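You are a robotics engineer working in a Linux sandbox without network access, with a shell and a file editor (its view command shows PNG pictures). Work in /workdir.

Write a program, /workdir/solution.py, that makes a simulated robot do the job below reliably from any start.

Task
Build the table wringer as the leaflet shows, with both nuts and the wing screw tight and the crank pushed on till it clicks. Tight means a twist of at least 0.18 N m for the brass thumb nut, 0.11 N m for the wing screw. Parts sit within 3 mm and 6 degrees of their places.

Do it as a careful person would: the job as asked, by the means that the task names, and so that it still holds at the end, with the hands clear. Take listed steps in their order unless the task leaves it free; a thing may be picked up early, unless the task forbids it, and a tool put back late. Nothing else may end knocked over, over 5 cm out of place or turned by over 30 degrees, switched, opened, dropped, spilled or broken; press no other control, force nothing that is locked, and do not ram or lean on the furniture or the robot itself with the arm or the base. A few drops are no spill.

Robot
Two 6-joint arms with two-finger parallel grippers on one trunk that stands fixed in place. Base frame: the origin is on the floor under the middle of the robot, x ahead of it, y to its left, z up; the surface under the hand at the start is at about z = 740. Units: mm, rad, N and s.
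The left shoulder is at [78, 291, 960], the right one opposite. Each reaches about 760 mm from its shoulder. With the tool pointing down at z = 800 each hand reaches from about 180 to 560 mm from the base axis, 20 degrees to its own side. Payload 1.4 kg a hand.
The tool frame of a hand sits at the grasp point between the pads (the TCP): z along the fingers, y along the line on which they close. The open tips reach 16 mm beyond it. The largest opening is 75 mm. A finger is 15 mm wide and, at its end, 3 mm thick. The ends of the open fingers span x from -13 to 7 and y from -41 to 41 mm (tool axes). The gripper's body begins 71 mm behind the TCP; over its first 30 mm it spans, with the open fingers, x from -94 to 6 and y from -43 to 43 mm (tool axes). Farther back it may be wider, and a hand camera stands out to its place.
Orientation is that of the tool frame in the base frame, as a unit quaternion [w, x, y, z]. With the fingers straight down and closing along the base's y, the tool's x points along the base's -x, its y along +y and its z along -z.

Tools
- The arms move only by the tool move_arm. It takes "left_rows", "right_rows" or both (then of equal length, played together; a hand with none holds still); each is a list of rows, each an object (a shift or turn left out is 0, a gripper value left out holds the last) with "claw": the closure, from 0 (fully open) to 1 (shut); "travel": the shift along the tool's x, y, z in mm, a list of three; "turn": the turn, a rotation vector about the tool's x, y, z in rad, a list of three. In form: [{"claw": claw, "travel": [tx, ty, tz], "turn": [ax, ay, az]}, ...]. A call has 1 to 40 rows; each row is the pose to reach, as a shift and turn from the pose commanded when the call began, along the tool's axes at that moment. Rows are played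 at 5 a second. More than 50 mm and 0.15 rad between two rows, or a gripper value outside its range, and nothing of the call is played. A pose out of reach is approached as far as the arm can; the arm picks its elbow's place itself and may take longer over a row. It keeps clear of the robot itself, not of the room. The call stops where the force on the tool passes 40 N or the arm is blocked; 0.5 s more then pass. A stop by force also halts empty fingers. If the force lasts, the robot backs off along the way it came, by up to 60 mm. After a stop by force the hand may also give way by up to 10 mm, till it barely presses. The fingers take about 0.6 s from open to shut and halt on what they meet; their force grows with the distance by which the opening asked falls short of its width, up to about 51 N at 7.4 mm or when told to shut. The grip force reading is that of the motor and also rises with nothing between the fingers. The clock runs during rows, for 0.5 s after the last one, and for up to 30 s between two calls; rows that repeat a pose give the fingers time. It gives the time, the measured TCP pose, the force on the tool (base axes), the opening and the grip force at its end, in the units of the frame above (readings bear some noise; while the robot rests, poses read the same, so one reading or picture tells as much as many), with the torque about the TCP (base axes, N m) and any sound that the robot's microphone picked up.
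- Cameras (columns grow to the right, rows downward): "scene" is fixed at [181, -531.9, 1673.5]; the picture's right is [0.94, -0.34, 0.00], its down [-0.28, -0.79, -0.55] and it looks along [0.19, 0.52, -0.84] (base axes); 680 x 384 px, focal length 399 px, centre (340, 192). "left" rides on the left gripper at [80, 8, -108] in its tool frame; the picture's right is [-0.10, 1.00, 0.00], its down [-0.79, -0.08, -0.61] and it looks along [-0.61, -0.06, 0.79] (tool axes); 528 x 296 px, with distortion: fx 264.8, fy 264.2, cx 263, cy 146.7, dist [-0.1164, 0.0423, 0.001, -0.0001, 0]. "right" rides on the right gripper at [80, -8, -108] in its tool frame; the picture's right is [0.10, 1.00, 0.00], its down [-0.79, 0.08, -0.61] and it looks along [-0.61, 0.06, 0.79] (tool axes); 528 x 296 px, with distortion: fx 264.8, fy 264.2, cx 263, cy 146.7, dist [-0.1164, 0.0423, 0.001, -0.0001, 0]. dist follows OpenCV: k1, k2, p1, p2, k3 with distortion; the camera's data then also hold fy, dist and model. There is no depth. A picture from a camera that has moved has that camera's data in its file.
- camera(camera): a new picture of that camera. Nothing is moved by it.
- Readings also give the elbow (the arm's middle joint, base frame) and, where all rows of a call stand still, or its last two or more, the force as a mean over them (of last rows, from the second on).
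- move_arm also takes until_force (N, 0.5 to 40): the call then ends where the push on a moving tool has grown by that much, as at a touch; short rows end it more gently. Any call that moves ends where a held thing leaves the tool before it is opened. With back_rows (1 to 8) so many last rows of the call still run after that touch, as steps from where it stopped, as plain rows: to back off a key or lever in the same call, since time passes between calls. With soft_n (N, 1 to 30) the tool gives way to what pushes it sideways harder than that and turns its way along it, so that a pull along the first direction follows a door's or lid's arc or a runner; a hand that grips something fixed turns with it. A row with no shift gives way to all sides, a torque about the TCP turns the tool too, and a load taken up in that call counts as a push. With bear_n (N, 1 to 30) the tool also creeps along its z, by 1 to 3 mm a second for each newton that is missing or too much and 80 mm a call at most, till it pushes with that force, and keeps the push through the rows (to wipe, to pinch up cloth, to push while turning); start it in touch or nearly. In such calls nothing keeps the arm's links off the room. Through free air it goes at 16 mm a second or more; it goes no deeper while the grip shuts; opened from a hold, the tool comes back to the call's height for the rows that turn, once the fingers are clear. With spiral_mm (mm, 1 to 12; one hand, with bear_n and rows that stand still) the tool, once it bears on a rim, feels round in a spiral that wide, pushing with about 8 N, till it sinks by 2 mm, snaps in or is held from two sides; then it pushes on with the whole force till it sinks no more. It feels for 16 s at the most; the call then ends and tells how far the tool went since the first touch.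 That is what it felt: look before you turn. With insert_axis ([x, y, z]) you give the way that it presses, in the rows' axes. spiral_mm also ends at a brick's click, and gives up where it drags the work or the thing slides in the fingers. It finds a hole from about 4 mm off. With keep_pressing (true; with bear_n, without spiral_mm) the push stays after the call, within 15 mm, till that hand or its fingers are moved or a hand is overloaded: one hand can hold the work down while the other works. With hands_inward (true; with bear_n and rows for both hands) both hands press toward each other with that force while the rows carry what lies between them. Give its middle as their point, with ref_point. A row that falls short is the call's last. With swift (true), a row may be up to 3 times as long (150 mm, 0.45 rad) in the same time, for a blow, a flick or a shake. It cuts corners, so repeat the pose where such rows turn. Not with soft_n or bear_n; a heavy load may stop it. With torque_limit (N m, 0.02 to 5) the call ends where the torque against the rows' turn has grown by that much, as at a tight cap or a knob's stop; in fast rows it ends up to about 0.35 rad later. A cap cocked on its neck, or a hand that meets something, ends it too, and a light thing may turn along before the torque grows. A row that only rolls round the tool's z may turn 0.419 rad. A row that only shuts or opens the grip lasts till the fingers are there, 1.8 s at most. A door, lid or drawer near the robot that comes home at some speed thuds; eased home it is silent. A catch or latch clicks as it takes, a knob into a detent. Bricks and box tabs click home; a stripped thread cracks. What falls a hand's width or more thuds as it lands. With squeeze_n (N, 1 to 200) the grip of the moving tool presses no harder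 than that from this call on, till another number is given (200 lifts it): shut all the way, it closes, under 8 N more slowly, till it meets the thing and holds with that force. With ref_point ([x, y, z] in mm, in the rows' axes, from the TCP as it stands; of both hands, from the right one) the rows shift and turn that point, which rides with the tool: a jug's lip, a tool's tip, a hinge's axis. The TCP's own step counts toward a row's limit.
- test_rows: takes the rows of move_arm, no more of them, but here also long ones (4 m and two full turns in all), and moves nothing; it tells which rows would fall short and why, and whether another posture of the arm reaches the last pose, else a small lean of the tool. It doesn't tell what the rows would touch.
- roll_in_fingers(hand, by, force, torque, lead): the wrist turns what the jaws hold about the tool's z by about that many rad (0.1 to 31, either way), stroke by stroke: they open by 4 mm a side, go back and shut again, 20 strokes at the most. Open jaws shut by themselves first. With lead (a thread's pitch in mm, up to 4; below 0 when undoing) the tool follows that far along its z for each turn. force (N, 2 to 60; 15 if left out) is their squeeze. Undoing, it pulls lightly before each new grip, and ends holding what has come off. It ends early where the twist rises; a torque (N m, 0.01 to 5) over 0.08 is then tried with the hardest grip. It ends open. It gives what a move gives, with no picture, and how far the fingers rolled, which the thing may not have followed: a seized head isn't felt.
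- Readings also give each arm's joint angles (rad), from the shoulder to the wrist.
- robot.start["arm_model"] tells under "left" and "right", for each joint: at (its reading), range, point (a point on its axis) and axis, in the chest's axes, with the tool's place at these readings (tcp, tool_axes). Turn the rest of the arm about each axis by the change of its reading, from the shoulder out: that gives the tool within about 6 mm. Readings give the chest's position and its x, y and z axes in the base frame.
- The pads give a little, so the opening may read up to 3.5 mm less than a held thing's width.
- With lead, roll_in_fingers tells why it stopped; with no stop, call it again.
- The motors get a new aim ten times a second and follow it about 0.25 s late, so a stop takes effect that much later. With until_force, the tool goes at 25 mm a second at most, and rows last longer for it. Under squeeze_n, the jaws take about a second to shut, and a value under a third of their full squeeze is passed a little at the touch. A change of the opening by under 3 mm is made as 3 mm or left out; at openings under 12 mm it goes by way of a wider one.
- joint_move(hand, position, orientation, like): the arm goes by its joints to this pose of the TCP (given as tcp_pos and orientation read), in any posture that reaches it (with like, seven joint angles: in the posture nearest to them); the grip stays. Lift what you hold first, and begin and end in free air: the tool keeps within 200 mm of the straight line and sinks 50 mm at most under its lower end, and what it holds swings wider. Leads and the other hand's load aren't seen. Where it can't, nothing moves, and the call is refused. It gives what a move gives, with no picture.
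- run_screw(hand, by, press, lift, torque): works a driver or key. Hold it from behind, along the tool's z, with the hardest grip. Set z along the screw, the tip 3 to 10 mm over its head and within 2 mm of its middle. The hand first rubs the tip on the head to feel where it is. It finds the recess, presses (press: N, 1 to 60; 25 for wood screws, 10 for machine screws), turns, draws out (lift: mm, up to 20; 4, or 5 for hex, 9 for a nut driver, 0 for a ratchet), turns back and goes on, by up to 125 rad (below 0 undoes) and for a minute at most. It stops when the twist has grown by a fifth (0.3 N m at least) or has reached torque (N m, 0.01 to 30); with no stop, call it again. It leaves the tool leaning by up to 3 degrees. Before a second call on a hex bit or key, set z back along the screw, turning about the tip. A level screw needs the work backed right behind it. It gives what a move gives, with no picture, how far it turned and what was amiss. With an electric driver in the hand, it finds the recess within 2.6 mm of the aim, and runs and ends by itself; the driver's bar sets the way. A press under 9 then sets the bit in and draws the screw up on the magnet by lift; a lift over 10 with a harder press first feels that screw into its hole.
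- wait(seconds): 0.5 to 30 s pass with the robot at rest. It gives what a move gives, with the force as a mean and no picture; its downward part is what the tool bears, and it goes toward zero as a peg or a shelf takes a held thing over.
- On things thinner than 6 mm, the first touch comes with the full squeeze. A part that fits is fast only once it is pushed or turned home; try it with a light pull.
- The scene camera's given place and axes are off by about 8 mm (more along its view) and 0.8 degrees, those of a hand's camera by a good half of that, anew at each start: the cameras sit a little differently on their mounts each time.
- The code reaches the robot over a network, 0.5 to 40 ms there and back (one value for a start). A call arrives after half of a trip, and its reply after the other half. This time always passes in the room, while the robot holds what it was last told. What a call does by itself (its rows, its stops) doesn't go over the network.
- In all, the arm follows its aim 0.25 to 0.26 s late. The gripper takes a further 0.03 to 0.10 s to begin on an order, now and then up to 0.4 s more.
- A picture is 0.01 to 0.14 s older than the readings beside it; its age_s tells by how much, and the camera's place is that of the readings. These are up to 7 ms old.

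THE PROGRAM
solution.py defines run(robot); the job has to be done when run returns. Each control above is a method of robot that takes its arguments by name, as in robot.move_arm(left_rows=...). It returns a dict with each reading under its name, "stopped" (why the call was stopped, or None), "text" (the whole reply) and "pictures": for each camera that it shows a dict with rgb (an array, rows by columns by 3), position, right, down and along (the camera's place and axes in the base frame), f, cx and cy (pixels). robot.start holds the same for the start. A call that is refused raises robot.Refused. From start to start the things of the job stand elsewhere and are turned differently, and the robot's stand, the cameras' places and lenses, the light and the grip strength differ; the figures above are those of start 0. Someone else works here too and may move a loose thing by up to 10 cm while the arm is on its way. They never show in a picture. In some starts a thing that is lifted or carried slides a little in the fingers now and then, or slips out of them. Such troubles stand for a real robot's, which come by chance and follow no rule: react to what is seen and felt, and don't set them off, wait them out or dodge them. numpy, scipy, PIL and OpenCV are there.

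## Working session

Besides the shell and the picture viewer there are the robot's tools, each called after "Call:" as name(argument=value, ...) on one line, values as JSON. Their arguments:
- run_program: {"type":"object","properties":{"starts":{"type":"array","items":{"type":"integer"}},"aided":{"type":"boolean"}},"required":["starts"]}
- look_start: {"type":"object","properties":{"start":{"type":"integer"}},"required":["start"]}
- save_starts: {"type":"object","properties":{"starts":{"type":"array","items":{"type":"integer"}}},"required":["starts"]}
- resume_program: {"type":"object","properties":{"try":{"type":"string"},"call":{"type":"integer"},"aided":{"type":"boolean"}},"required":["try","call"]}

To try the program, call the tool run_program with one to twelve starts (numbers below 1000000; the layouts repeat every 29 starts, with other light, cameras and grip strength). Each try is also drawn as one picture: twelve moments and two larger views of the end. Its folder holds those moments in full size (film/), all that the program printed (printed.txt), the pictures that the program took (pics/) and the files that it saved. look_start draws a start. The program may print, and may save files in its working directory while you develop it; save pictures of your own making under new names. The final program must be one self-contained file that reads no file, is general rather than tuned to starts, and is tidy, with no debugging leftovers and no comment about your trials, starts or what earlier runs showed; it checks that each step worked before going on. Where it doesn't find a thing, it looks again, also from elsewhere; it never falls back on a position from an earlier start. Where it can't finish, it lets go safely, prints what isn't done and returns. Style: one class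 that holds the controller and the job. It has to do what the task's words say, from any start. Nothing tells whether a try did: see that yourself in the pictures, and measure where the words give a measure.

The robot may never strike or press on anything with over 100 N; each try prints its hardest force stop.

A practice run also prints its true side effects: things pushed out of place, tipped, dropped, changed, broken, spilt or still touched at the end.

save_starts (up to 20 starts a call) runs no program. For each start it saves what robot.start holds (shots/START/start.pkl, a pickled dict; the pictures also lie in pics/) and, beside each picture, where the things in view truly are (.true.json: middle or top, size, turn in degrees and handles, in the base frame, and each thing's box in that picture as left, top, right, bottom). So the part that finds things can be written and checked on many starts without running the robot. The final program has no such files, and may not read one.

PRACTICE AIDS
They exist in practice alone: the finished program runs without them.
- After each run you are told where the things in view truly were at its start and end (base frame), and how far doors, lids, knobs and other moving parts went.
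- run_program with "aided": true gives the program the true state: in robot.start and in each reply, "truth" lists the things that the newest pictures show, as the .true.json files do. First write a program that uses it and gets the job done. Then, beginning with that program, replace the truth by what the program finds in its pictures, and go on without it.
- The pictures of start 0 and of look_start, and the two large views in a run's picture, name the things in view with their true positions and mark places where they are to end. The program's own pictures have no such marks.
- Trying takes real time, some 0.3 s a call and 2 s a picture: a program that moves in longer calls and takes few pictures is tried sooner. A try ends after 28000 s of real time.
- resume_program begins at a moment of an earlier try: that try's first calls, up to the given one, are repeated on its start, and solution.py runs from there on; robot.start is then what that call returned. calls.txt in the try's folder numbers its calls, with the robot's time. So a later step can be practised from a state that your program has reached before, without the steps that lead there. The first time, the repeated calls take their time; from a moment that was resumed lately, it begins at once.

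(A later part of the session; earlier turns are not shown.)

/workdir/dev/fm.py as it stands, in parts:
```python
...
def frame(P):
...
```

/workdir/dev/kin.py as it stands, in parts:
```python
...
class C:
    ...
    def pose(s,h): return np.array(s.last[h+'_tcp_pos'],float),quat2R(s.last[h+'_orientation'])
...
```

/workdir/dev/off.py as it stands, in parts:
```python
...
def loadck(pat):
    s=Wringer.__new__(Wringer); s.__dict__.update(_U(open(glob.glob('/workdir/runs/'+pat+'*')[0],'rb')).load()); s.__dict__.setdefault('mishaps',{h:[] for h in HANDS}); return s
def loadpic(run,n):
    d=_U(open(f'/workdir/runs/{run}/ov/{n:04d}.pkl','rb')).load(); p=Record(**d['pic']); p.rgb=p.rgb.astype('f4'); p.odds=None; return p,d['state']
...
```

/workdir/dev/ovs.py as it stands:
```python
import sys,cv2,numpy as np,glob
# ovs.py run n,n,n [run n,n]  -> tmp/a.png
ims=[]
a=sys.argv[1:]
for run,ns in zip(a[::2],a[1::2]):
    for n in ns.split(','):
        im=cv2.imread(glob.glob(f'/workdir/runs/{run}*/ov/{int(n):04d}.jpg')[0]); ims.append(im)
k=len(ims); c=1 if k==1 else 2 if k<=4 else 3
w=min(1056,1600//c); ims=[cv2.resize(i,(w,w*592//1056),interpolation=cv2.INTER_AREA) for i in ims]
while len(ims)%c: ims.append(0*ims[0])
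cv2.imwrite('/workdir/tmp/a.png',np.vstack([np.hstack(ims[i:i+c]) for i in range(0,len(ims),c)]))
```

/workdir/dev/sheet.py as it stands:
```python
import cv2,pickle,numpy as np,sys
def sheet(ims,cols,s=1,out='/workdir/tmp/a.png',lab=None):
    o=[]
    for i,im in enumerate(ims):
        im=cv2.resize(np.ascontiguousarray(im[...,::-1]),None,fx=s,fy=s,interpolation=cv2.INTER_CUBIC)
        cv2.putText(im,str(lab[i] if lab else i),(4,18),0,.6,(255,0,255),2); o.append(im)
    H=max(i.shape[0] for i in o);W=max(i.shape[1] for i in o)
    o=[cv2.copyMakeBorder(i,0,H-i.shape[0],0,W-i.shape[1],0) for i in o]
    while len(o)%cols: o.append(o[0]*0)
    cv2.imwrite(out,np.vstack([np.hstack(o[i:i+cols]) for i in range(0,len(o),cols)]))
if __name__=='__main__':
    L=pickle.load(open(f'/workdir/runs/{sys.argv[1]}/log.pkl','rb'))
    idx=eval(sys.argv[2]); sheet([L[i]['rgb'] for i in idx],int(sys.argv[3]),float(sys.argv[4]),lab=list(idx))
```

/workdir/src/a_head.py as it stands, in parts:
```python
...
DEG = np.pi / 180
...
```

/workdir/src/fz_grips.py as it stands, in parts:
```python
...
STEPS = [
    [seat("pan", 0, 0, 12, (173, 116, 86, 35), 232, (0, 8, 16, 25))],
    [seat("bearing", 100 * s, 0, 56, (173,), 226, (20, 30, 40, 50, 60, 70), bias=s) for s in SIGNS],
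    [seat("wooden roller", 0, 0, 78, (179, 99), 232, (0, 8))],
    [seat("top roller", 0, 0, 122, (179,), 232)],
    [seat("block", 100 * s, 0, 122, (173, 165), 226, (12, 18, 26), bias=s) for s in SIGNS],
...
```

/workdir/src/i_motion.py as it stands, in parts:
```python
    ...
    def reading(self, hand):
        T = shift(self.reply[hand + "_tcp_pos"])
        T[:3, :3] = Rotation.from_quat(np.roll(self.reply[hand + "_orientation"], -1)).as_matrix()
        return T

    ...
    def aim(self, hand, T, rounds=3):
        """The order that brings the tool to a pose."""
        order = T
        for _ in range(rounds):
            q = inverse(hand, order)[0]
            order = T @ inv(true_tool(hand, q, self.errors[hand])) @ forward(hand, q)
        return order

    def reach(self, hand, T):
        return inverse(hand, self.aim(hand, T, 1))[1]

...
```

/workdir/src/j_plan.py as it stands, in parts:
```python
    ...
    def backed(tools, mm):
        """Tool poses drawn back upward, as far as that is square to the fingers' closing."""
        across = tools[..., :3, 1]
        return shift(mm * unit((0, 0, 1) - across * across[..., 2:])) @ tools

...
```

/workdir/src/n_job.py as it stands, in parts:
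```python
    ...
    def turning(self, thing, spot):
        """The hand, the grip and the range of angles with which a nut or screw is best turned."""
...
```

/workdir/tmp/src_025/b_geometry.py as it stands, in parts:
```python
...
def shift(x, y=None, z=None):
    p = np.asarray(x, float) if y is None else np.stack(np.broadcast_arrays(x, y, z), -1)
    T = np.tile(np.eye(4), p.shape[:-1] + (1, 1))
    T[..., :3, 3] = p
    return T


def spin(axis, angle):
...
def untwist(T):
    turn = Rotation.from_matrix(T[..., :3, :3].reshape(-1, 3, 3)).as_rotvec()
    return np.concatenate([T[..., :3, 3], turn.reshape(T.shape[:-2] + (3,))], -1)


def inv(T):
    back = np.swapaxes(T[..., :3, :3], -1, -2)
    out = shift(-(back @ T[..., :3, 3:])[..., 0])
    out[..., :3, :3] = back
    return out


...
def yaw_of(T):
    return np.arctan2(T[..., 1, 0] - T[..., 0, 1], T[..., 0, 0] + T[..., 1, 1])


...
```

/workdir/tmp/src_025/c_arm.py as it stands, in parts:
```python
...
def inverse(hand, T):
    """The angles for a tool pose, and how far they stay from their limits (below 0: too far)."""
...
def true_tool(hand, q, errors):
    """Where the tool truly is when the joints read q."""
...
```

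Call:
run_program(starts=[88,96,104,111])

```text
start 88: the program ran to its end; ended at 2174 s after 1199 calls; force stops 0; side effects: none; picture: runs/038_start88/film.png
truly, at the start (base frame, mm): wringer frame middle [414.0, -19.0, 849.0], turned -81.0 degrees; drip pan middle [278.0, 380.0, 750.0], turned 66.0 degrees; bronze bearing middle [229.0, 237.0, 751.0], turned 37.0 degrees; pressure block middle [356.0, -503.0, 753.0], turned -40.0 degrees; bronze bearing middle [282.0, 115.0, 751.0], turned -121.0 degrees; pressure block middle [248.0, -227.0, 753.0], turned -9.0 degrees; wooden roller middle [447.0, 258.0, 770.0], turned 21.0 degrees; top roller middle [520.0, 297.0, 770.0], turned -159.0 degrees; leaf spring middle [303.0, -53.0, 750.0], turned -91.0 degrees; top beam middle [227.0, -42.0, 750.0], turned -82.0 degrees; steel collar middle [478.0, -195.0, 746.0], turned -112.0 degrees; feed board middle [409.0, -251.0, 746.0], turned -95.0 degrees; cloth guide middle [267.0, -399.0, 751.0], turned 169.0 degrees; steel collar middle [349.0, -556.0, 746.0], turned 2.0 degrees; feed board middle [671.0, -291.0, 746.0], turned -176.0 degrees; cloth guide middle [507.0, -501.0, 751.0], turned 98.0 degrees
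truly, at the end (base frame, mm): wringer frame middle [352.0, 15.0, 849.0], turned -144.0 degrees; drip pan middle [348.0, 11.0, 764.0], turned -144.0 degrees; pressure block middle [268.0, -46.0, 877.0], turned -144.0 degrees; bronze bearing middle [267.0, -47.0, 809.0], turned 36.0 degrees; wooden roller middle [339.0, 6.0, 820.0], turned -54.0 degrees; top roller middle [350.0, 13.0, 864.0], turned 126.0 degrees; leaf spring middle [350.0, 14.0, 895.0], turned 36.0 degrees; top beam middle [349.0, 14.0, 926.0], turned -144.0 degrees; steel collar middle [257.0, -33.0, 938.0], turned -166.0 degrees; feed board middle [409.0, -251.0, 746.0], turned -95.0 degrees; cloth guide middle [267.0, -399.0, 751.0], turned 169.0 degrees; steel collar middle [439.0, 58.0, 938.0], turned 38.0 degrees; feed board middle [671.0, -291.0, 746.0], turned -176.0 degrees; cloth guide middle [507.0, -501.0, 751.0], turned 98.0 degrees; brass thumb nut middle [258.0, -33.0, 952.0], turned -26.0 degrees; brass thumb nut middle [439.0, 58.0, 957.0], turned 62.0 degrees
Setback: the beam slipped from the fingers.
Setback: the beam slipped from the fingers.
Setback: the spring slipped from the fingers.
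Setback: the nut does not get tight.
Setback: the nut does not get tight.
Setback: the nut does not get tight.
Setback: the nut does not get tight.
Setback: the nut does not get tight.
CRASH <run_path>.Setback: the nut does not get tight

start 96: the program ran to its end; ended at 2886 s after 1457 calls; force stops 1, the hardest at 46 N; side effects: mg nut1 on the floor; picture: runs/038_start96/film.png
truly, at the start (base frame, mm): wringer frame middle [516.0, 276.0, 849.0], turned 175.0 degrees; drip pan middle [342.0, 596.0, 750.0], turned -89.0 degrees; bronze bearing middle [286.0, 463.0, 751.0], turned -97.0 degrees; pressure block middle [353.0, 63.0, 753.0], turned -45.0 degrees; bronze bearing middle [640.0, 442.0, 751.0], turned -82.0 degrees; pressure block middle [558.0, 146.0, 753.0], turned -118.0 degrees; wooden roller middle [480.0, 604.0, 770.0], turned 3.0 degrees; top roller middle [562.0, 618.0, 770.0], turned -177.0 degrees; leaf spring middle [346.0, 314.0, 750.0], turned -88.0 degrees; top beam middle [250.0, 312.0, 750.0], turned -92.0 degrees; steel collar middle [295.0, 155.0, 746.0], turned 139.0 degrees; feed board middle [460.0, 6.0, 746.0], turned -95.0 degrees; cloth guide middle [558.0, -153.0, 751.0], turned 161.0 degrees; steel collar middle [638.0, 46.0, 746.0], turned 59.0 degrees; feed board middle [277.0, 38.0, 746.0], turned -90.0 degrees; cloth guide middle [490.0, -139.0, 751.0], turned 153.0 degrees
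truly, at the end (base frame, mm): wringer frame middle [335.0, 201.0, 849.0], turned 59.0 degrees; drip pan middle [340.0, 207.0, 764.0], turned -121.0 degrees; pressure block middle [286.0, 120.0, 876.0], turned -121.0 degrees; wooden roller middle [341.0, 213.0, 820.0], turned -31.0 degrees; leaf spring middle [337.0, 206.0, 895.0], turned -121.0 degrees; top beam middle [338.0, 206.0, 926.0], turned -121.0 degrees; feed board middle [564.0, -231.0, 746.0], turned 152.0 degrees; cloth guide middle [558.0, -153.0, 751.0], turned 161.0 degrees; steel collar middle [272.0, 128.0, 938.0], turned -2.0 degrees; feed board middle [316.0, -24.0, 746.0], turned 1.0 degrees; cloth guide middle [490.0, -139.0, 751.0], turned 153.0 degrees; wing screw middle [671.0, -123.0, 748.0], turned -180.0 degrees; crank middle [288.0, -141.0, 752.0], turned -5.0 degrees; screw stand middle [405.0, -125.0, 759.0], turned -90.0 degrees
Setback: the beam slipped from the fingers.
Setback: the collar is not where it was.
Setback: the bearing does not go in.
Setback: the beam slipped from the fingers.
Setback: the nut does not get tight.
Setback: the nut does not get tight.
Setback: the nut does not get tight.
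Setback: the nut does not get tight.
Setback: the nut does not get tight.
CRASH <run_path>.Setback: the nut does not get tight

start 104: the program ran to its end; ended at 55 s after 44 calls; force stops 0; side effects: none; picture: runs/038_start104/film.png
truly, at the start (base frame, mm): wringer frame middle [568.0, 230.0, 849.0], turned 156.0 degrees; drip pan middle [412.0, 593.0, 750.0], turned -88.0 degrees; bronze bearing middle [419.0, 377.0, 751.0], turned -87.0 degrees; pressure block middle [491.0, -337.0, 753.0], turned -22.0 degrees; bronze bearing middle [304.0, 513.0, 751.0], turned -77.0 degrees; pressure block middle [347.0, 74.0, 753.0], turned -48.0 degrees; wooden roller middle [561.0, 535.0, 770.0], turned 1.0 degrees; top roller middle [643.0, 546.0, 770.0], turned -179.0 degrees; leaf spring middle [397.0, 187.0, 750.0], turned -91.0 degrees; top beam middle [324.0, 278.0, 750.0], turned -79.0 degrees; steel collar middle [451.0, -59.0, 746.0], turned 118.0 degrees; feed board middle [535.0, 16.0, 746.0], turned -73.0 degrees; cloth guide middle [377.0, -263.0, 751.0], turned 33.0 degrees; steel collar middle [441.0, -311.0, 746.0], turned 64.0 degrees; feed board middle [699.0, -103.0, 746.0], turned -176.0 degrees; cloth guide middle [613.0, -283.0, 751.0], turned -3.0 degrees
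truly, at the end (base frame, mm): wringer frame middle [568.0, 230.0, 849.0], turned 156.0 degrees; drip pan middle [412.0, 593.0, 750.0], turned -88.0 degrees; bronze bearing middle [419.0, 377.0, 751.0], turned -87.0 degrees; pressure block middle [491.0, -337.0, 753.0], turned -22.0 degrees; bronze bearing middle [304.0, 513.0, 751.0], turned -77.0 degrees; pressure block middle [347.0, 74.0, 753.0], turned -48.0 degrees; wooden roller middle [561.0, 535.0, 770.0], turned 1.0 degrees; top roller middle [643.0, 546.0, 770.0], turned -179.0 degrees; top beam middle [324.0, 278.0, 750.0], turned -79.0 degrees; feed board middle [535.0, 16.0, 746.0], turned -73.0 degrees; cloth guide middle [377.0, -263.0, 751.0], turned 33.0 degrees; steel collar middle [441.0, -311.0, 746.0], turned 64.0 degrees; feed board middle [699.0, -103.0, 746.0], turned -176.0 degrees; cloth guide middle [613.0, -283.0, 751.0], turned -3.0 degrees; brass thumb nut middle [300.0, -14.0, 748.0], turned -101.0 degrees; wing screw middle [673.0, -198.0, 748.0], turned -9.0 degrees
Setback: no way is found to bring the frame within reach.
Setback: no way is found to bring the frame within reach.
Setback: no way is found to bring the frame within reach.
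Setback: no way is found to bring the frame within reach.
Setback: no way is found to bring the frame within reach.
CRASH <run_path>.Setback: no way is found to bring the frame within reach

start 111: the program ran to its end; ended at 2280 s after 1337 calls; force stops 0; side effects: none; picture: runs/038_start111/film.png
truly, at the start (base frame, mm): wringer frame middle [564.0, 81.0, 849.0], turned 84.0 degrees; drip pan middle [358.0, 438.0, 750.0], turned -96.0 degrees; bronze bearing middle [318.0, 264.0, 751.0], turned 74.0 degrees; pressure block middle [281.0, -366.0, 753.0], turned -14.0 degrees; bronze bearing middle [241.0, 261.0, 751.0], turned -81.0 degrees; pressure block middle [337.0, -395.0, 753.0], turned -148.0 degrees; wooden roller middle [489.0, 374.0, 770.0], turned -9.0 degrees; top roller middle [572.0, 370.0, 770.0], turned 171.0 degrees; leaf spring middle [374.0, 156.0, 750.0], turned -86.0 degrees; top beam middle [297.0, 72.0, 750.0], turned -94.0 degrees; steel collar middle [380.0, -485.0, 746.0], turned -105.0 degrees; feed board middle [477.0, -234.0, 746.0], turned -90.0 degrees; cloth guide middle [664.0, -257.0, 751.0], turned 164.0 degrees; steel collar middle [368.0, -178.0, 746.0], turned 108.0 degrees; feed board middle [550.0, -201.0, 746.0], turned -88.0 degrees; cloth guide middle [247.0, -136.0, 751.0], turned 101.0 degrees
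truly, at the end (base frame, mm): wringer frame middle [408.0, 82.0, 849.0], turned 55.0 degrees; drip pan middle [412.0, 88.0, 764.0], turned -126.0 degrees; bronze bearing middle [468.0, 168.0, 809.0], turned 55.0 degrees; pressure block middle [353.0, 5.0, 876.0], turned 55.0 degrees; pressure block middle [468.0, 168.0, 876.0], turned 55.0 degrees; wooden roller middle [415.0, 93.0, 820.0], turned -35.0 degrees; top roller middle [410.0, 85.0, 864.0], turned -35.0 degrees; leaf spring middle [412.0, 87.0, 895.0], turned -125.0 degrees; top beam middle [412.0, 86.0, 926.0], turned 55.0 degrees; steel collar middle [340.0, 14.0, 938.0], turned -172.0 degrees; feed board middle [363.0, 119.0, 834.0], turned -125.0 degrees; steel collar middle [482.0, 159.0, 938.0], turned 132.0 degrees; feed board middle [459.0, 53.0, 834.0], turned -125.0 degrees; brass thumb nut middle [340.0, 14.0, 952.0], turned -68.0 degrees; brass thumb nut middle [482.0, 158.0, 952.0], turned -15.0 degrees; wing screw middle [412.0, 86.0, 937.0], turned -154.0 degrees
BUILT
```

View /workdir/runs/038_start111/film.png

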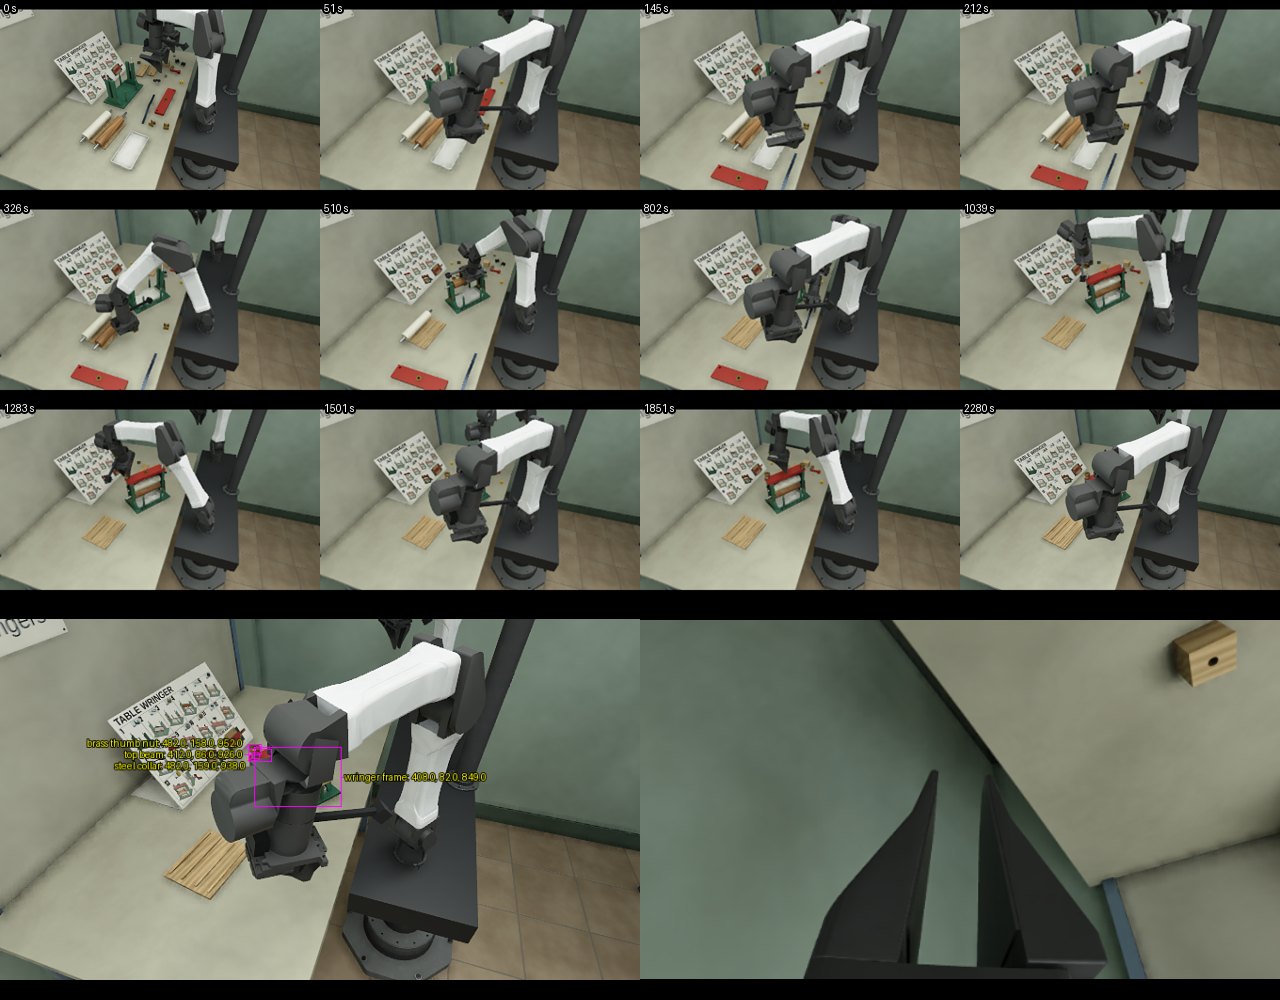

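```bash
cd /workdir; grep -n "INSTALL nut" runs/038_start88/log.txt | head -3; awk '/INSTALL nut/{c++} c>=1' runs/038_start88/log.txt | grep -v -e "meas .* frame" -e "appr calls" -e "meas .* beam" | sed -e 's/  */ /g' | cut -c1-170 | head -110
```

```text
308:613 997s INSTALL nut [100.  -16.5 201. ]
350:727 1221s INSTALL nut [-100.    16.5  201. ]
415:926 1619s INSTALL nut [-100.    16.5  201. ]
613 997s INSTALL nut [100. -16.5 201. ]
613 997s PLAN nut right cost 2.0 tilt 10 lean 0 at [ 0.3 0. 11. ] [ 249.9 -309.7 740. ] -> [257.6 -36.1 941. ] cpu 0.1
616 1002s meas 616 nut share 0.98 n 82 sur 0 [-0.4 -0.4 0. ] [ 0. 0. -0.]
620 1008s shut 27.2 [-3.5, -0.2, 1.8]
622 1010s load 622 nut share 1.00 n 71 w 27.2 [-1.8 0. -0.4] [ 0.3 0.8 -0. ]
624 1013s load 624 nut share 0.98 n 71 w 27.2 [-1.9 0. -0.4] [ 0.2 1. -0. ]
628 1016s load 628 nut share 0.96 n 71 w 27.2 [-1.8 0. -0.4] [ 0.2 1. -0. ]
634 1022s creep to 10.5 True 1.2,0.4,24.2 0.2,0.5,20.2 0.4,0.3,17.3 -0.0,0.2,14.8 1.3,-0.2,12.3 1.2,-0.3,10.5 F [1.2, 2.9, 1.3]
635 1023s creep to 8.0 True 1.2,-0.3,10.5 1.4,0.1,9.0 F [2.4, 4.8, 7.7]
638 1027s GAUGE 638 nut [ 1.4 -0.5 10.2] 0.94/86 [ -0.4 -0.5 150. ]
642 1034s GAUGE 642 nut [-1. 2.4 10.9] 0.95/85 [ 0.7 -1.7 150. ]
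648 1048s end of stroke tq 0.08 F [4.1, 3.0, 1.5] 26.9
654 1061s end of stroke tq 0.08 F [5.0, 4.6, 2.8] 26.9
660 1075s end of stroke tq 0.09 F [4.7, 4.7, 1.4] 26.5
666 1088s end of stroke tq 0.1 F [5.2, 4.8, 3.0] 26.2
668 1089s GAUGE 668 nut [ 0.8 -2.5 8.8] 0.88/104 [ -1.6 1.9 147.5]
673 1103s end of stroke tq 0.07 F [4.3, 3.3, 1.4] 26.2
679 1116s end of stroke tq 0.09 F [4.4, 4.4, 1.8] 26.2
685 1129s end of stroke tq 0.04 F [4.8, 4.1, 1.2] 26.2
691 1142s end of stroke tq 0.08 F [4.9, 3.9, 2.5] 26.5
697 1156s end of stroke tq 0.08 F [5.4, 4.3, 2.7] 26.5
699 1158s GAUGE 699 nut [ 0.1 -0.2 2.9] 0.86/105 [ -0.1 -0.8 -32.5]
704 1171s end of stroke tq 0.11 F [3.8, 3.5, 2.5] 26.9
710 1184s end of stroke tq 0.04 F [5.2, 3.5, 0.1] 26.9
716 1202s end of stroke tq 0.07 F [3.7, 3.8, 0.8] 27.2
721 1214s > move_arm | stopped in row 14 (right hand): the torque grew by the amount asked; the commanded pose is now the measured one
725 1218s end of stroke tq 0.39 F [-2.8, -4.1, -1.3] 26.2
727 1221s CK nut cpu 141
727 1221s INSTALL nut [-100. 16.5 201. ]
727 1221s PLAN nut right cost 2.4 tilt 38 lean 0 at [ 1.2 0. 11.4] [ 618.3 -436.3 740. ] -> [439.7 52.8 941. ] cpu 0.0
730 1227s meas 730 nut share 0.95 n 94 sur 1 [-0.6 0.5 -1.4] [0.1 0.2 0. ]
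735 1233s shut 26.9 [-1.0, 1.3, 0.2]
737 1235s load 737 nut share 0.97 n 62 w 26.9 [-0.7 0.1 -0.5] [ 0.1 -0.3 -0.1]
739 1240s load 739 nut share 1.00 n 62 w 26.9 [-0.6 0. -0.6] [ 0.1 1.8 -0.1]
743 1244s load 743 nut share 0.95 n 62 w 26.9 [-0.7 -0. -0.5] [ 0.1 1.9 -0.1]
748 1248s creep to 10.5 True 1.1,0.5,24.0 0.2,0.1,22.7 -0.4,0.2,21.1 0.7,0.6,15.9 0.0,0.2,14.7 0.3,0.4,11.1 F [0.8, 0.0, 0.1]
750 1250s creep to 8.0 True 0.3,0.4,11.1 0.7,0.2,9.2 0.6,-0.3,8.6 F [0.7, 0.3, 2.9]
753 1253s GAUGE 753 nut [0.1 0.1 7.6] 0.87/92 [ -0.2 -0.8 180. ]
755 1261s > move_arm | left hand out of reach, approached as far as the arm can: row 8 (row 8: joint 4 at its end (1 is at the shoulder); short by 12.0 mm and 0.0 rad)
757 1262s GAUGE 757 nut None 0.00/0 [ -0. 0. 180.]
763 1276s > move_arm | left hand out of reach, approached as far as the arm can: row 1 (row 1: joint 4 at its end (1 is at the shoulder); short by 2.0 mm and 0.14 rad)
763 1276s end of stroke tq 0.06 F [-3.4, 0.2, -1.1] 0.0
769 1288s end of stroke tq 0.03 F [-7.9, -0.1, -3.0] 0.0
775 1300s end of stroke tq -0.02 F [-8.9, 0.0, -3.3] 0.7
781 1311s end of stroke tq 0.03 F [-8.1, -0.4, -3.3] 0.0
783 1312s GAUGE 783 nut [ 1.1 -0.9 2.6] 0.64/46 [ 1.2 -0.8 -40. ]
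788 1324s end of stroke tq -0.01 F [-8.8, -1.3, -3.0] 0.0
794 1335s end of stroke tq -0.01 F [-8.2, -0.8, -3.2] 0.7
800 1350s end of stroke tq 0.03 F [-9.0, -0.2, -3.5] 0.0
806 1364s end of stroke tq 0.06 F [-7.7, -0.6, -2.6] 0.0
812 1379s end of stroke tq 0.03 F [-8.2, -1.1, -2.8] 0.0
814 1380s GAUGE 814 nut [0.2 1.8 3.3] 0.66/40 [ -1.6 0.4 -45. ]
819 1391s end of stroke tq 0.04 F [-8.8, -0.4, -3.0] 0.0
825 1403s end of stroke tq 0.01 F [-7.8, -1.0, -2.0] 0.0
831 1415s end of stroke tq 0.02 F [-7.8, -0.7, -2.7] 0.0
837 1429s end of stroke tq 0.06 F [-8.6, -0.3, -3.4] 0.0
843 1444s end of stroke tq 0.08 F [-8.8, -0.3, -3.3] 0.0
845 1445s GAUGE 845 nut None 0.49/41 [ -1.6 0.8 -50. ]
850 1458s end of stroke tq 0.06 F [-8.8, -0.4, -3.4] 0.0
856 1473s end of stroke tq 0.03 F [-8.9, -1.3, -3.4] 0.0
862 1488s end of stroke tq 0.03 F [-1.3, 0.3, 0.1] 0.0
868 1502s end of stroke tq 0.01 F [-7.1, -0.6, -2.2] 0.7
874 1516s end of stroke tq 0.01 F [-9.3, -0.5, -3.9] 0.0
876 1518s GAUGE 876 nut [0.6 1.7 3.3] 0.61/44 [ -1.8 0.1 -55. ]
881 1528s end of stroke tq 0.01 F [-8.4, -0.6, -2.0] 0.0
887 1540s end of stroke tq 0.05 F [-8.6, -1.1, -3.5] 0.0
893 1552s end of stroke tq 0.01 F [-9.1, -0.5, -3.3] 0.0
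899 1566s end of stroke tq 0.04 F [-9.8, 0.1, -3.9] 0.0
905 1581s end of stroke tq 0.06 F [-7.4, -1.0, -2.1] 0.0
907 1582s GAUGE 907 nut [-1.7 0.4 3.5] 0.68/41 [ -2.2 -0.1 -60. ]
912 1593s end of stroke tq 0.0 F [-9.4, -0.5, -2.3] 0.7
918 1605s end of stroke tq 0.01 F [-8.1, -0.7, -2.9] 0.0
924 1617s end of stroke tq 0.04 F [-7.8, -0.1, -4.0] 0.0
926 1619s > move_arm | left hand out of reach, approached as far as the arm can: row 2 (row 2: joint 4 at its end (1 is at the shoulder); short by 8.0 mm and 0.0 rad)
926 1619s SETBACK the nut does not get tight
926 1619s INSTALL nut [-100. 16.5 201. ]
929 1626s GAUGE 929 nut None 0.00/0 [ -0. -0. -135.]
935 1639s end of stroke tq 0.04 F [-8.8, 1.0, -3.0] 0.0
941 1654s end of stroke tq 0.02 F [-9.5, 1.1, -3.3] 0.0
947 1668s end of stroke tq 0.05 F [-8.4, 1.3, -2.0] 0.0
953 1682s end of stroke tq 0.0 F [-8.9, 0.4, -2.1] 0.0
955 1683s GAUGE 955 nut [ 1.8 -1.4 3.6] 0.64/56 [-1.9 2.2 5. ]
960 1694s end of stroke tq 0.07 F [-8.6, 1.7, -2.8] 0.0
966 1706s end of stroke tq -0.01 F [-9.6, 1.4, -3.2] 0.0
972 1718s end of stroke tq 0.05 F [-8.5, 1.3, -2.6] 0.3
978 1730s end of stroke tq 0.03 F [-10.0, 2.0, -3.0] 0.0
984 1745s end of stroke tq 0.01 F [-9.6, 0.9, -3.5] 0.0
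986 1746s GAUGE 986 nut None 0.52/61 [-2.2 2.7 -0. ]
991 1759s end of stroke tq 0.04 F [-9.1, -0.4, -2.9] 0.7
997 1773s end of stroke tq 0.06 F [-9.6, 1.3, -3.2] 0.0
1003 1788s end of stroke tq 0.01 F [-8.1, 1.3, -2.8] 0.0
1009 1802s end of stroke tq 0.06 F [-10.2, 1.9, -2.8] 0.3
1015 1816s end of stroke tq 0.06 F [-8.2, 1.3, -2.7] 0.0
1017 1818s GAUGE 1017 nut None 0.45/62 [ 0.2 0.5 -5. ]
1022 1831s end of stroke tq 0.04 F [-10.4, 1.3, -3.2] 0.0
1024 1834s SETBACK the nut does not get tight
1024 1834s INSTALL nut [-100. 16.5 201. ]
1025 1838s > move_arm | left hand out of reach, approached as far as the arm can: row 14 (row 14: joint 4 at its end (1 is at the shoulder); short by 3.0 mm and 0.052 rad
1027 1839s GAUGE 1027 nut None 0.54/80 [ -0.4 0.4 -150. ]
1032 1852s > move_arm | left hand out of reach, approached as far as the arm can: row 29 (row 29: joint 4 at its end (1 is at the shoulder); short by 3.0 mm and 0.105 rad
1033 1853s > move_arm | left hand out of reach, approached as far as the arm can: row 1 (row 1: joint 4 at its end (1 is at the shoulder); short by 3.0 mm and 0.07 rad)
1033 1853s end of stroke tq 0.06 F [5.4, -1.8, 1.2] 0.0
1039 1868s end of stroke tq 0.02 F [-10.2, 2.0, -2.4] 0.0
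1045 1882s end of stroke tq -0.01 F [-9.1, 3.0, -2.7] 1.0
1051 1896s end of stroke tq 0.03 F [-8.5, 2.1, -2.6] 0.0
1053 1898s GAUGE 1053 nut [ 0. 0.2 -3.9] 0.65/34 [ -0.1 -0.7 -10. ]
1058 1911s end of stroke tq 0.04 F [-9.0, 1.9, -2.8] 0.0
1064 1925s end of stroke tq 0.01 F [-9.3, 3.2, -2.4] 0.0
1070 1939s end of stroke tq -0.01 F [-10.2, 1.9, -3.2] 0.0
1076 1953s end of stroke tq 0.01 F [-9.9, 2.3, -2.8] 0.0
```

```bash
cd /workdir && ls runs/038_start88 | head -40; sed -n '752,770p' runs/038_start88/calls.txt | cut -c1-400; cat src/c_arm.py; awk '/INSTALL nut/{c++} c>=1' runs/038_start96/log.txt | grep -v -e "meas .* frame" -e "appr calls" -e "meas .* beam" | sed -e 's/  */ /g' | cut -c1-170 | head -64
```

```text
calls.txt
ck0044_survey.pkl
ck0122_swing.pkl
ck0137_placed.pkl
ck0137_swing.pkl
ck0192_pan.pkl
ck0228_bearing.pkl
ck0278_bearing.pkl
ck0332_woodenroller.pkl
ck0374_toproller.pkl
ck0421_block.pkl
ck0468_block.pkl
ck0531_spring.pkl
ck0559_beam.pkl
ck0586_collar.pkl
ck0613_collar.pkl
ck0727_nut.pkl
ck1199_crash.pkl
film
film.png
log.txt
ov
pics
printed.txt
solution.py
752 1253.1 s move_arm
753 1253.1 s camera
754 1258.5 s move_arm
755 1260.8 s move_arm
756 1261.9 s move_arm
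757 1261.9 s camera
758 1266.8 s move_arm
759 1267.8 s move_arm
760 1268.7 s move_arm
761 1271.0 s move_arm
762 1275.1 s move_arm
763 1275.8 s move_arm
764 1276.9 s move_arm
765 1279.2 s move_arm
766 1280.1 s move_arm
767 1282.5 s move_arm
768 1286.8 s move_arm
769 1287.7 s move_arm
770 1288.8 s move_arm
# ---------------------------------------------------------------------------------------------
# The arm. Its six angles are: turret, shoulder, elbow, wrist pitch, wrist yaw and roll.

DOWN = np.diag([-1.0, 1.0, -1.0, 1.0])
WRIST_TO_TCP = np.array([-44.0, 0.0, -166.3])
UPPER_ARM, FOREARM, FOREARM_BEND = 264.0, np.hypot(245, 60), np.arctan2(60, 245)
LINK_MASSES = ((1.3, (0, 0, 140)), (1.0, (130, 0, 50)), (0.45, (10, 0, -55)),
               (0.4, (0, 0, -20)), (0.7, (-10, 0, -90)))

# The errors of an arm that the filter estimates, and how large they may be at first.
OFFSET, LOCAL, FLEX, STAND, TOOL = (slice(0, 6), slice(6, 12), slice(12, 16), slice(16, 21),
                                    slice(21, 26))
ARM_SPREAD = np.r_[np.array([1.2, 1.2, 1.2, 2.2, 2.2, 2.2]) * DEG, [0.1 * DEG] * 6,
                   np.array([0.1, 0.1, 0.3, 0.5]) * DEG, [7, 7, 5, 0.7 * DEG, 0.7 * DEG],
                   [1, 1, 1, 0.2 * DEG, 0.2 * DEG]]
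ARM_USUAL = np.r_[np.zeros(12), np.array([0.05, 0.05, 0.3, 1.0]) * DEG, np.zeros(10)]


def shoulder(hand):
    return np.array([60.0, 300.0 * SIDE[hand], 960.0])


def links(hand, q):
    """The poses of the five links beyond the turret."""
    q = np.moveaxis(q, -1, 0)
    upper = shift(shoulder(hand)) @ spin("z", q[0]) @ shift(20, 0, 0) @ spin("y", q[1])
    fore = upper @ shift(0, 0, UPPER_ARM) @ spin("y", q[2] - np.pi / 2)
    pitch = fore @ shift(245, 0, 60) @ spin("y", q[3] - np.pi / 2)
    yaw = pitch @ shift(0, 0, -74) @ spin("x", q[4])
    return [upper, fore, pitch, yaw, yaw @ spin("z", q[5])]


def forward(hand, q):
    return links(hand, q)[-1] @ shift(WRIST_TO_TCP) @ DOWN


def inverse(hand, T):
    """The angles for a tool pose, and how far they stay from their limits (below 0: too far)."""
    M = (T @ DOWN)[..., :3, :3]
    wrist = T[..., :3, 3] - M @ WRIST_TO_TCP - shoulder(hand)
    turret = np.arctan2(wrist[..., 1], wrist[..., 0])
    N = spin("z", -turret)[..., :3, :3] @ M
    yaw = -np.arcsin(np.clip(N[..., 1, 2], -1, 1))
    lean = np.arctan2(N[..., 0, 2], N[..., 2, 2])
    roll = np.arctan2(N[..., 1, 0], N[..., 1, 1])
    out = norm(wrist[..., :2]) - 20 + 74 * np.sin(lean)
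    up = wrist[..., 2] + 74 * np.cos(lean)
    span = np.hypot(out, up)
    bend = np.arccos(np.clip((span ** 2 - UPPER_ARM ** 2 - FOREARM ** 2)
                             / (2 * UPPER_ARM * FOREARM), -1, 1))
    lift = np.arctan2(out, up) - np.arctan2(FOREARM * np.sin(bend),
                                            UPPER_ARM + FOREARM * np.cos(bend))
    elbow = bend + FOREARM_BEND
    pitch = lean + np.pi - lift - elbow
    margin = np.min([1.536 - abs(pitch), 1.536 - abs(yaw), 2.059 - abs(roll), lift + 1.2,
                     2.059 - lift, 2.9 - elbow, 1.7 - abs(turret),
                     (UPPER_ARM + FOREARM - span) / 150], 0)
    return np.stack([turret, lift, elbow, pitch, yaw, roll], -1), margin


def joint_span(a, b):
    """Roughly how far the hand goes between two postures."""
    return norm((a - b) * (330, 330, 300, 200, 170, 120))


def true_tool(hand, q, errors):
    """Where the tool truly is when the joints read q."""
    frames = links(hand, q)
    torques = []
    for joint, axis in enumerate((1, 1, 1, 0)):
        lever = sum(mass * (apply(T, centre) - frames[joint][..., :3, 3])
                    for T, (mass, centre) in zip(frames[joint:], LINK_MASSES[joint:]))
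        torques.append((np.cross(lever, [0, 0, -9.81e-3]) * frames[joint][..., :3, axis]).sum(-1))
    bent = q + errors[..., OFFSET] + errors[..., LOCAL]
    bent[..., 1:5] += errors[..., FLEX] * np.stack(torques, -1)
    none = np.zeros(errors.shape[:-1] + (1,))
    stand = about(shoulder(hand), twist(np.concatenate([errors[..., STAND], none], -1)))
    return stand @ forward(hand, bent) @ twist(np.concatenate([errors[..., TOOL], none], -1))


def pointing(hand, x, y, z, yaw, tilt):
    """A tool pose; y and the yaw (degrees) count toward the hand's own side."""
    return flat(x, y * SIDE[hand], yaw * SIDE[hand] * DEG, z) @ spin("y", -tilt * DEG) @ DOWN


PARKED = {hand: pointing(hand, 220, 520, 1020, 40, 10) for hand in HANDS}

# Cuts through a finger: place along the tool's z, reach along its -x, thickness.
FINGER = np.array([(16, -4.5, 2.8), (1, -17, 5.3), (-12, -29, 7.5), (-30, -48, 14.5),
                   (-50, -90, 23), (-65, -94, 29)])
FINGER_BACK = 6.5
CAMERA_MOUNT = {"left": (79.8, 7.9, -108.2, -0.4969, -0.5472, 1.602),
                "right": (79.8, -7.8, -107.0, -0.5339, -0.4835, 1.4159)}


def finger_cuts(width, side):
    """The four corners of each cut through one finger."""
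    return np.array([[(x, side * (width / 2 + y), z) for x in (reach, FINGER_BACK) for y in (0, t)]
                     for z, reach, t in FINGER])


@lru_cache(None)
def hand_balls(hand, width):
    """The hand as balls (x, y, z, radius) in the tool's axes."""
    balls = []
    for z in (14.6, 10, 5, 0, -5, -11, -17, -24, -31, -39, -48, -56):
        reach, thick = (np.interp(-z, -FINGER[:, 0], FINGER[:, k]) for k in (1, 2))
        r = min(thick / 2, 9)
        for x in np.linspace(reach + r, FINGER_BACK - r, int((FINGER_BACK - reach) / (r + 2)) + 1):
            for y in {r, thick - r}:
                balls += [(x, side * (width / 2 + y), z, r) for side in (1, -1)]
    balls += [(x, y, z, 9) for x in np.linspace(-85, -2, 7) for y in np.linspace(-40, 40, 7)
              for z in (-66, -78)]
    balls += [(-44, 0, z, 33) for z in (-105, -130, -155, -180)]
    eye = 8 * SIDE[hand]
    balls += [(x, eye * x / 80, -117, 9) for x in (0, 15, 30, 45, 60, 72)]
    balls.append((87, eye, -117, 21))
    return np.array(balls)


# Balls round the forearm and the wrist: link, centre and radius.
ARM_BALLS = [(1, (x, 0, 60), 38) for x in (40, 90, 140, 195, 245)] + [
    (2, (0, 0, -35), 36), (2, (0, 0, -74), 36), (2, (35, 0, -74), 33), (2, (62, 0, -74), 33)]


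774 1286s INSTALL nut [100. -16.5 201. ]
774 1286s PLAN nut right cost 2.5 tilt 10 lean 0 at [ 0.3 0. 11. ] [ 463.5 -260.7 740. ] -> [400. 60. 740.] cpu 0.2
774 1286s PLAN nut left cost 2.5 tilt 10 lean 0 at [ 0.3 0. 11. ] [400. 60. 740.] -> [402.4 275.9 941. ] cpu 0.2
778 1298s meas 778 nut share 0.94 n 81 sur 3 [-1.6 -3.2 -0.4] [-0. 0.1 -0. ]
783 1304s shut 26.0 [5.7, 2.3, 2.7]
785 1306s load 785 nut share 0.98 n 64 w 26.0 [-0.4 -0.1 -0.2] [0. 1.4 0. ]
787 1309s load 787 nut share 0.99 n 64 w 26.0 [-0.4 -0.1 -0.1] [0.1 1.3 0. ]
792 1314s meas 792 nut share 0.87 n 87 sur 2 [ 3.7 -0.3 0.9] [ 0.1 -0.1 -0. ]
792 1314s PLAN nut left cost 2.0 tilt 10 lean 0 at [ 0.3 0. 11. ] [403.1 59.6 740. ] -> [402.4 275.9 941. ] cpu 0.1
796 1327s meas 796 nut share 0.90 n 84 sur 6 [ 2.7 -4.2 0.8] [-0.1 -0.1 -0. ]
800 1332s shut 26.8 [-6.8, 5.6, 2.7]
802 1335s load 802 nut share 0.98 n 67 w 26.8 [-0.6 0.1 0.3] [-0.1 1. 0. ]
804 1338s load 804 nut share 0.99 n 66 w 26.8 [-1.3 0.1 0.3] [-0.1 0.5 0. ]
808 1342s load 808 nut share 1.00 n 67 w 26.8 [-1.1 0.1 0.1] [-0.1 0.6 0. ]
815 1348s creep to 10.5 True -0.5,0.1,27.5 -0.1,0.1,19.5 0.8,0.3,17.6 -0.3,0.7,15.1 -0.5,1.2,12.6 -0.6,1.5,9.7 F [5.1, -1.7, 1.6]
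817 1350s creep to 8.0 False -0.6,1.5,9.7 -1.0,1.3,9.2 -0.6,1.5,9.1 F [1.3, -0.5, 7.6]
820 1353s GAUGE 820 nut [-0.2 2.2 10.7] 0.93/89 [ 1.8 1.1 -90. ]
823 1359s GAUGE 823 nut [ 0.1 -0.1 7.5] 0.85/79 [ 0.3 0.1 -90. ]
829 1371s end of stroke tq 0.09 F [5.1, -1.2, 2.8] 26.8
835 1384s end of stroke tq 0.07 F [5.7, -1.9, 0.8] 26.8
841 1397s end of stroke tq 0.07 F [8.0, -2.1, 2.1] 27.0
847 1410s end of stroke tq 0.09 F [6.3, -0.7, 2.8] 27.0
849 1412s GAUGE 849 nut [1.9 0.4 8.2] 0.92/95 [ 1.6 -1.3 -92.5]
854 1424s end of stroke tq 0.12 F [5.7, -1.6, 1.5] 27.2
860 1436s end of stroke tq 0.07 F [6.7, -1.8, 2.0] 27.2
866 1449s end of stroke tq 0.08 F [6.3, -1.8, 2.1] 27.0
872 1462s end of stroke tq 0.06 F [7.9, -2.4, 2.1] 27.0
878 1475s end of stroke tq 0.04 F [7.0, -1.4, 0.8] 26.8
880 1476s GAUGE 880 nut [ 0.6 -1. 3.8] 0.84/95 [-2.5 1.8 87.5]
885 1488s end of stroke tq 0.05 F [7.8, -3.6, 1.3] 26.0
891 1501s end of stroke tq 0.1 F [7.9, -1.8, -0.1] 26.2
897 1515s end of stroke tq 0.08 F [6.4, -1.8, 0.0] 26.2
902 1525s > move_arm | stops so far: 1, the hardest at 46 N stopped in row 8 (left hand): the torque grew by the amount asked; the commanded pose is now the measured one
906 1529s end of stroke tq 0.49 F [-9.5, -1.0, 0.0] 26.4
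908 1532s CK nut cpu 490
908 1532s INSTALL nut [-100. 16.5 201. ]
908 1532s PLAN nut right cost 2.2 tilt 30 lean 0 at [ 1. 0. 11.3] [554.3 -75.3 740. ] -> [267.1 124.9 941. ] cpu 0.1
912 1541s meas 912 nut share 0.91 n 89 sur 3 [-3.5 1.1 -1.5] [-0.1 0.2 0. ]
916 1546s shut 26.4 [-2.9, -2.9, 1.6]
918 1548s load 918 nut share 0.96 n 59 w 26.4 [-0.7 -0.1 -0. ] [ 0. -0. 0.]
920 1552s load 920 nut share 0.93 n 59 w 26.4 [-0.7 -0.1 0. ] [-0. 0. 0.]
923 1554s load 923 nut share 0.93 n 59 w 26.4 [-0.7 -0.1 0. ] [0. 0. 0.]
931 1562s creep to 10.5 False -3.3,-1.7,25.1 -0.2,1.1,17.6 0.1,0.8,15.0 0.8,0.6,13.8 0.9,0.4,13.4 0.9,0.4,13.1 F [0.6, 0.1, 10.9]
932 1563s > move_arm | heard: thud stops so far: 1, the hardest at 46 N
933 1565s > move_arm | heard: thud, thud stops so far: 1, the hardest at 46 N
934 1565s GAUGE 934 nut None 0.25/92 0.18/93 [ 0.7 -1.1 -0. ]
936 1568s GAUGE 936 nut None 0.25/80 0.24/83 [1.3 0.7 0. ]
938 1570s GAUGE 938 nut None 0.14/80 0.20/83 [0.7 0.8 0. ]
940 1572s GAUGE 940 nut None 0.30/80 0.19/82 [ 0.3 -0.2 -0. ]
952 1604s GAUGE 952 nut None 0.30/81 [ 1.1 -0.8 0. ]
957 1618s end of stroke tq 0.09 F [3.0, -4.0, 3.6] 7.4
963 1634s end of stroke tq 0.17 F [3.0, -4.7, 2.4] 7.2
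969 1650s end of stroke tq 0.11 F [4.2, -3.6, -0.7] 7.4
975 1666s end of stroke tq 0.12 F [4.4, -4.6, 1.3] 7.6
977 1667s GAUGE 977 nut None 0.26/93 [-0.2 0.1 -0. ]
982 1682s end of stroke tq 0.1 F [3.1, -4.1, 1.1] 7.4
988 1697s end of stroke tq 0.11 F [3.8, -4.1, 1.4] 7.4
994 1714s end of stroke tq 0.08 F [3.5, -3.6, 2.1] 7.6
1000 1730s end of stroke tq 0.1 F [4.2, -4.7, 1.2] 7.6
1006 1746s end of stroke tq 0.11 F [3.9, -3.6, -0.3] 7.4
1008 1747s GAUGE 1008 nut None 0.45/93 [ -0.1 -1.3 180. ]
1013 1762s end of stroke tq 0.11 F [3.3, -3.7, 0.4] 7.4
1019 1778s end of stroke tq 0.14 F [3.6, -4.4, 0.7] 7.4
1025 1794s end of stroke tq 0.11 F [2.2, -2.0, 1.5] 7.6
```

```bash
cd /workdir && export OMP_NUM_THREADS=1 && python3 dev/ovs.py 038_start88 753,757,783,814 && cat > tmp/t4.py <<'EOF'
exec(open('/workdir/dev/off.py').read())
s=loadck('038_start88/ck1199'); th=[t for t in s.things if t.kind=='nut' and t.seat is STEPS[8][1]][0]
w=s.turning(th,th.seat); print(w.hand,w.arc/DEG,w.low/DEG,w.merit,w.grip)
for a in np.linspace(w.low,w.low+w.arc+.05,10):
    T=shift(th.pose[:3,3])@spin('z',yaw_of(s.frame.pose)+a)@w.grip
    q,m=inverse(w.hand,s.aim(w.hand,T)); print(round(a/DEG),q,round(m,2),s.reach(w.hand,s.backed(T,np.array([[35],[25],[15],[8]]))))
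print(th.pose[:3,3],s.reply['left_joint angles'],s.reading('left')[:3,3],s.order['left'][:3,3],untwist(inv(s.order['left'])@s.reading('left')))
for n in (757,783,814):
    p,st=loadpic('038_start88',n); print(n,p.q,true_tool(p.hand,p.q,st['errors'][p.hand])[:3,3])
EOF
cd dev; python3 ../tmp/t4.py; grep -n -e "^75[3-9] " -e "^76[0-4] " ../runs/038_start88/log.txt | cut -c1-330
```

```text
left 144.99999999999997 40.00000000000001 114.99999999999997 [[-0.87  0.    0.5  -3.5 ]
 [ 0.    1.    0.    0.  ]
 [-0.5   0.   -0.87 19.06]
 [ 0.    0.    0.    1.  ]]
40 [-0.46  0.68  1.    1.38 -0.51 -1.37] 0.16 [-0.01  0.04  0.09  0.12]
56 [-0.47  0.56  1.2   1.14 -0.45 -1.04] 0.39 [0.25 0.29 0.33 0.36]
73 [-0.49  0.48  1.34  0.96 -0.35 -0.72] 0.51 [0.38 0.41 0.45 0.48]
89 [-0.52  0.42  1.43  0.84 -0.21 -0.42] 0.59 [0.46 0.49 0.53 0.56]
106 [-0.55  0.4   1.47  0.79 -0.06 -0.14] 0.63 [0.49 0.53 0.57 0.6 ]
122 [-0.59  0.4   1.46  0.8   0.1   0.14] 0.62 [0.49 0.53 0.56 0.59]
139 [-0.62  0.44  1.41  0.87  0.26  0.42] 0.57 [0.44 0.47 0.51 0.54]
155 [-0.64  0.5   1.3   1.    0.38  0.72] 0.47 [0.35 0.38 0.42 0.44]
171 [-0.66  0.59  1.15  1.2   0.48  1.04] 0.34 [0.18 0.23 0.27 0.3 ]
188 [-0.67  0.72  0.93  1.45  0.52  1.37] 0.09 [-0.1  -0.04  0.01  0.05]
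[439.61  53.34 937.15] [0.459, 0.691, 0.0, 0.953, 1.41, 1.072, -1.356] [443.7  63.7 965.1] [442.39  61.71 965.47] [ 2.15  0.7  -0.81 -0.    0.01 -0.01]
757 [0.11 0.44 1.08 1.53 0.26 0.57] [ 419.67  356.05 1029.54]
783 [-0.12  0.51  1.2   1.51 -0.57 -1.44] [425.2  199.45 981.47]
814 [-0.12  0.5   1.22  1.5  -0.57 -1.44] [424.27 199.88 976.29]
364:753 1253s   meas 753 frame share 0.00 n 0 sur 0 BAD [0. 0. 0.] [0. 0. 0.]
365:753 1253s   meas 753 beam share 0.96 n 28 sur 1  [-0.6 -0.2 -0.5] [-0.   0.1 -0. ]
366:753 1253s   GAUGE 753 nut [0.1 0.1 7.6] 0.87/92 [ -0.2  -0.8 180. ]
367:755 1261s   > move_arm | left hand out of reach, approached as far as the arm can: row 8 (row 8: joint 4 at its end (1 is at the shoulder); short by 12.0 mm and 0.0 rad)
368:757 1262s   GAUGE 757 nut None 0.00/0 [ -0.   0. 180.]
369:759 1268s   appr calls 2 miss [-14.9 142.4  19.9] F [-6.9, 3.6, -3.1]
370:763 1276s   > move_arm | left hand out of reach, approached as far as the arm can: row 1 (row 1: joint 4 at its end (1 is at the shoulder); short by 2.0 mm and 0.14 rad)
371:763 1276s     end of stroke tq 0.06 F [-3.4, 0.2, -1.1] 0.0
```

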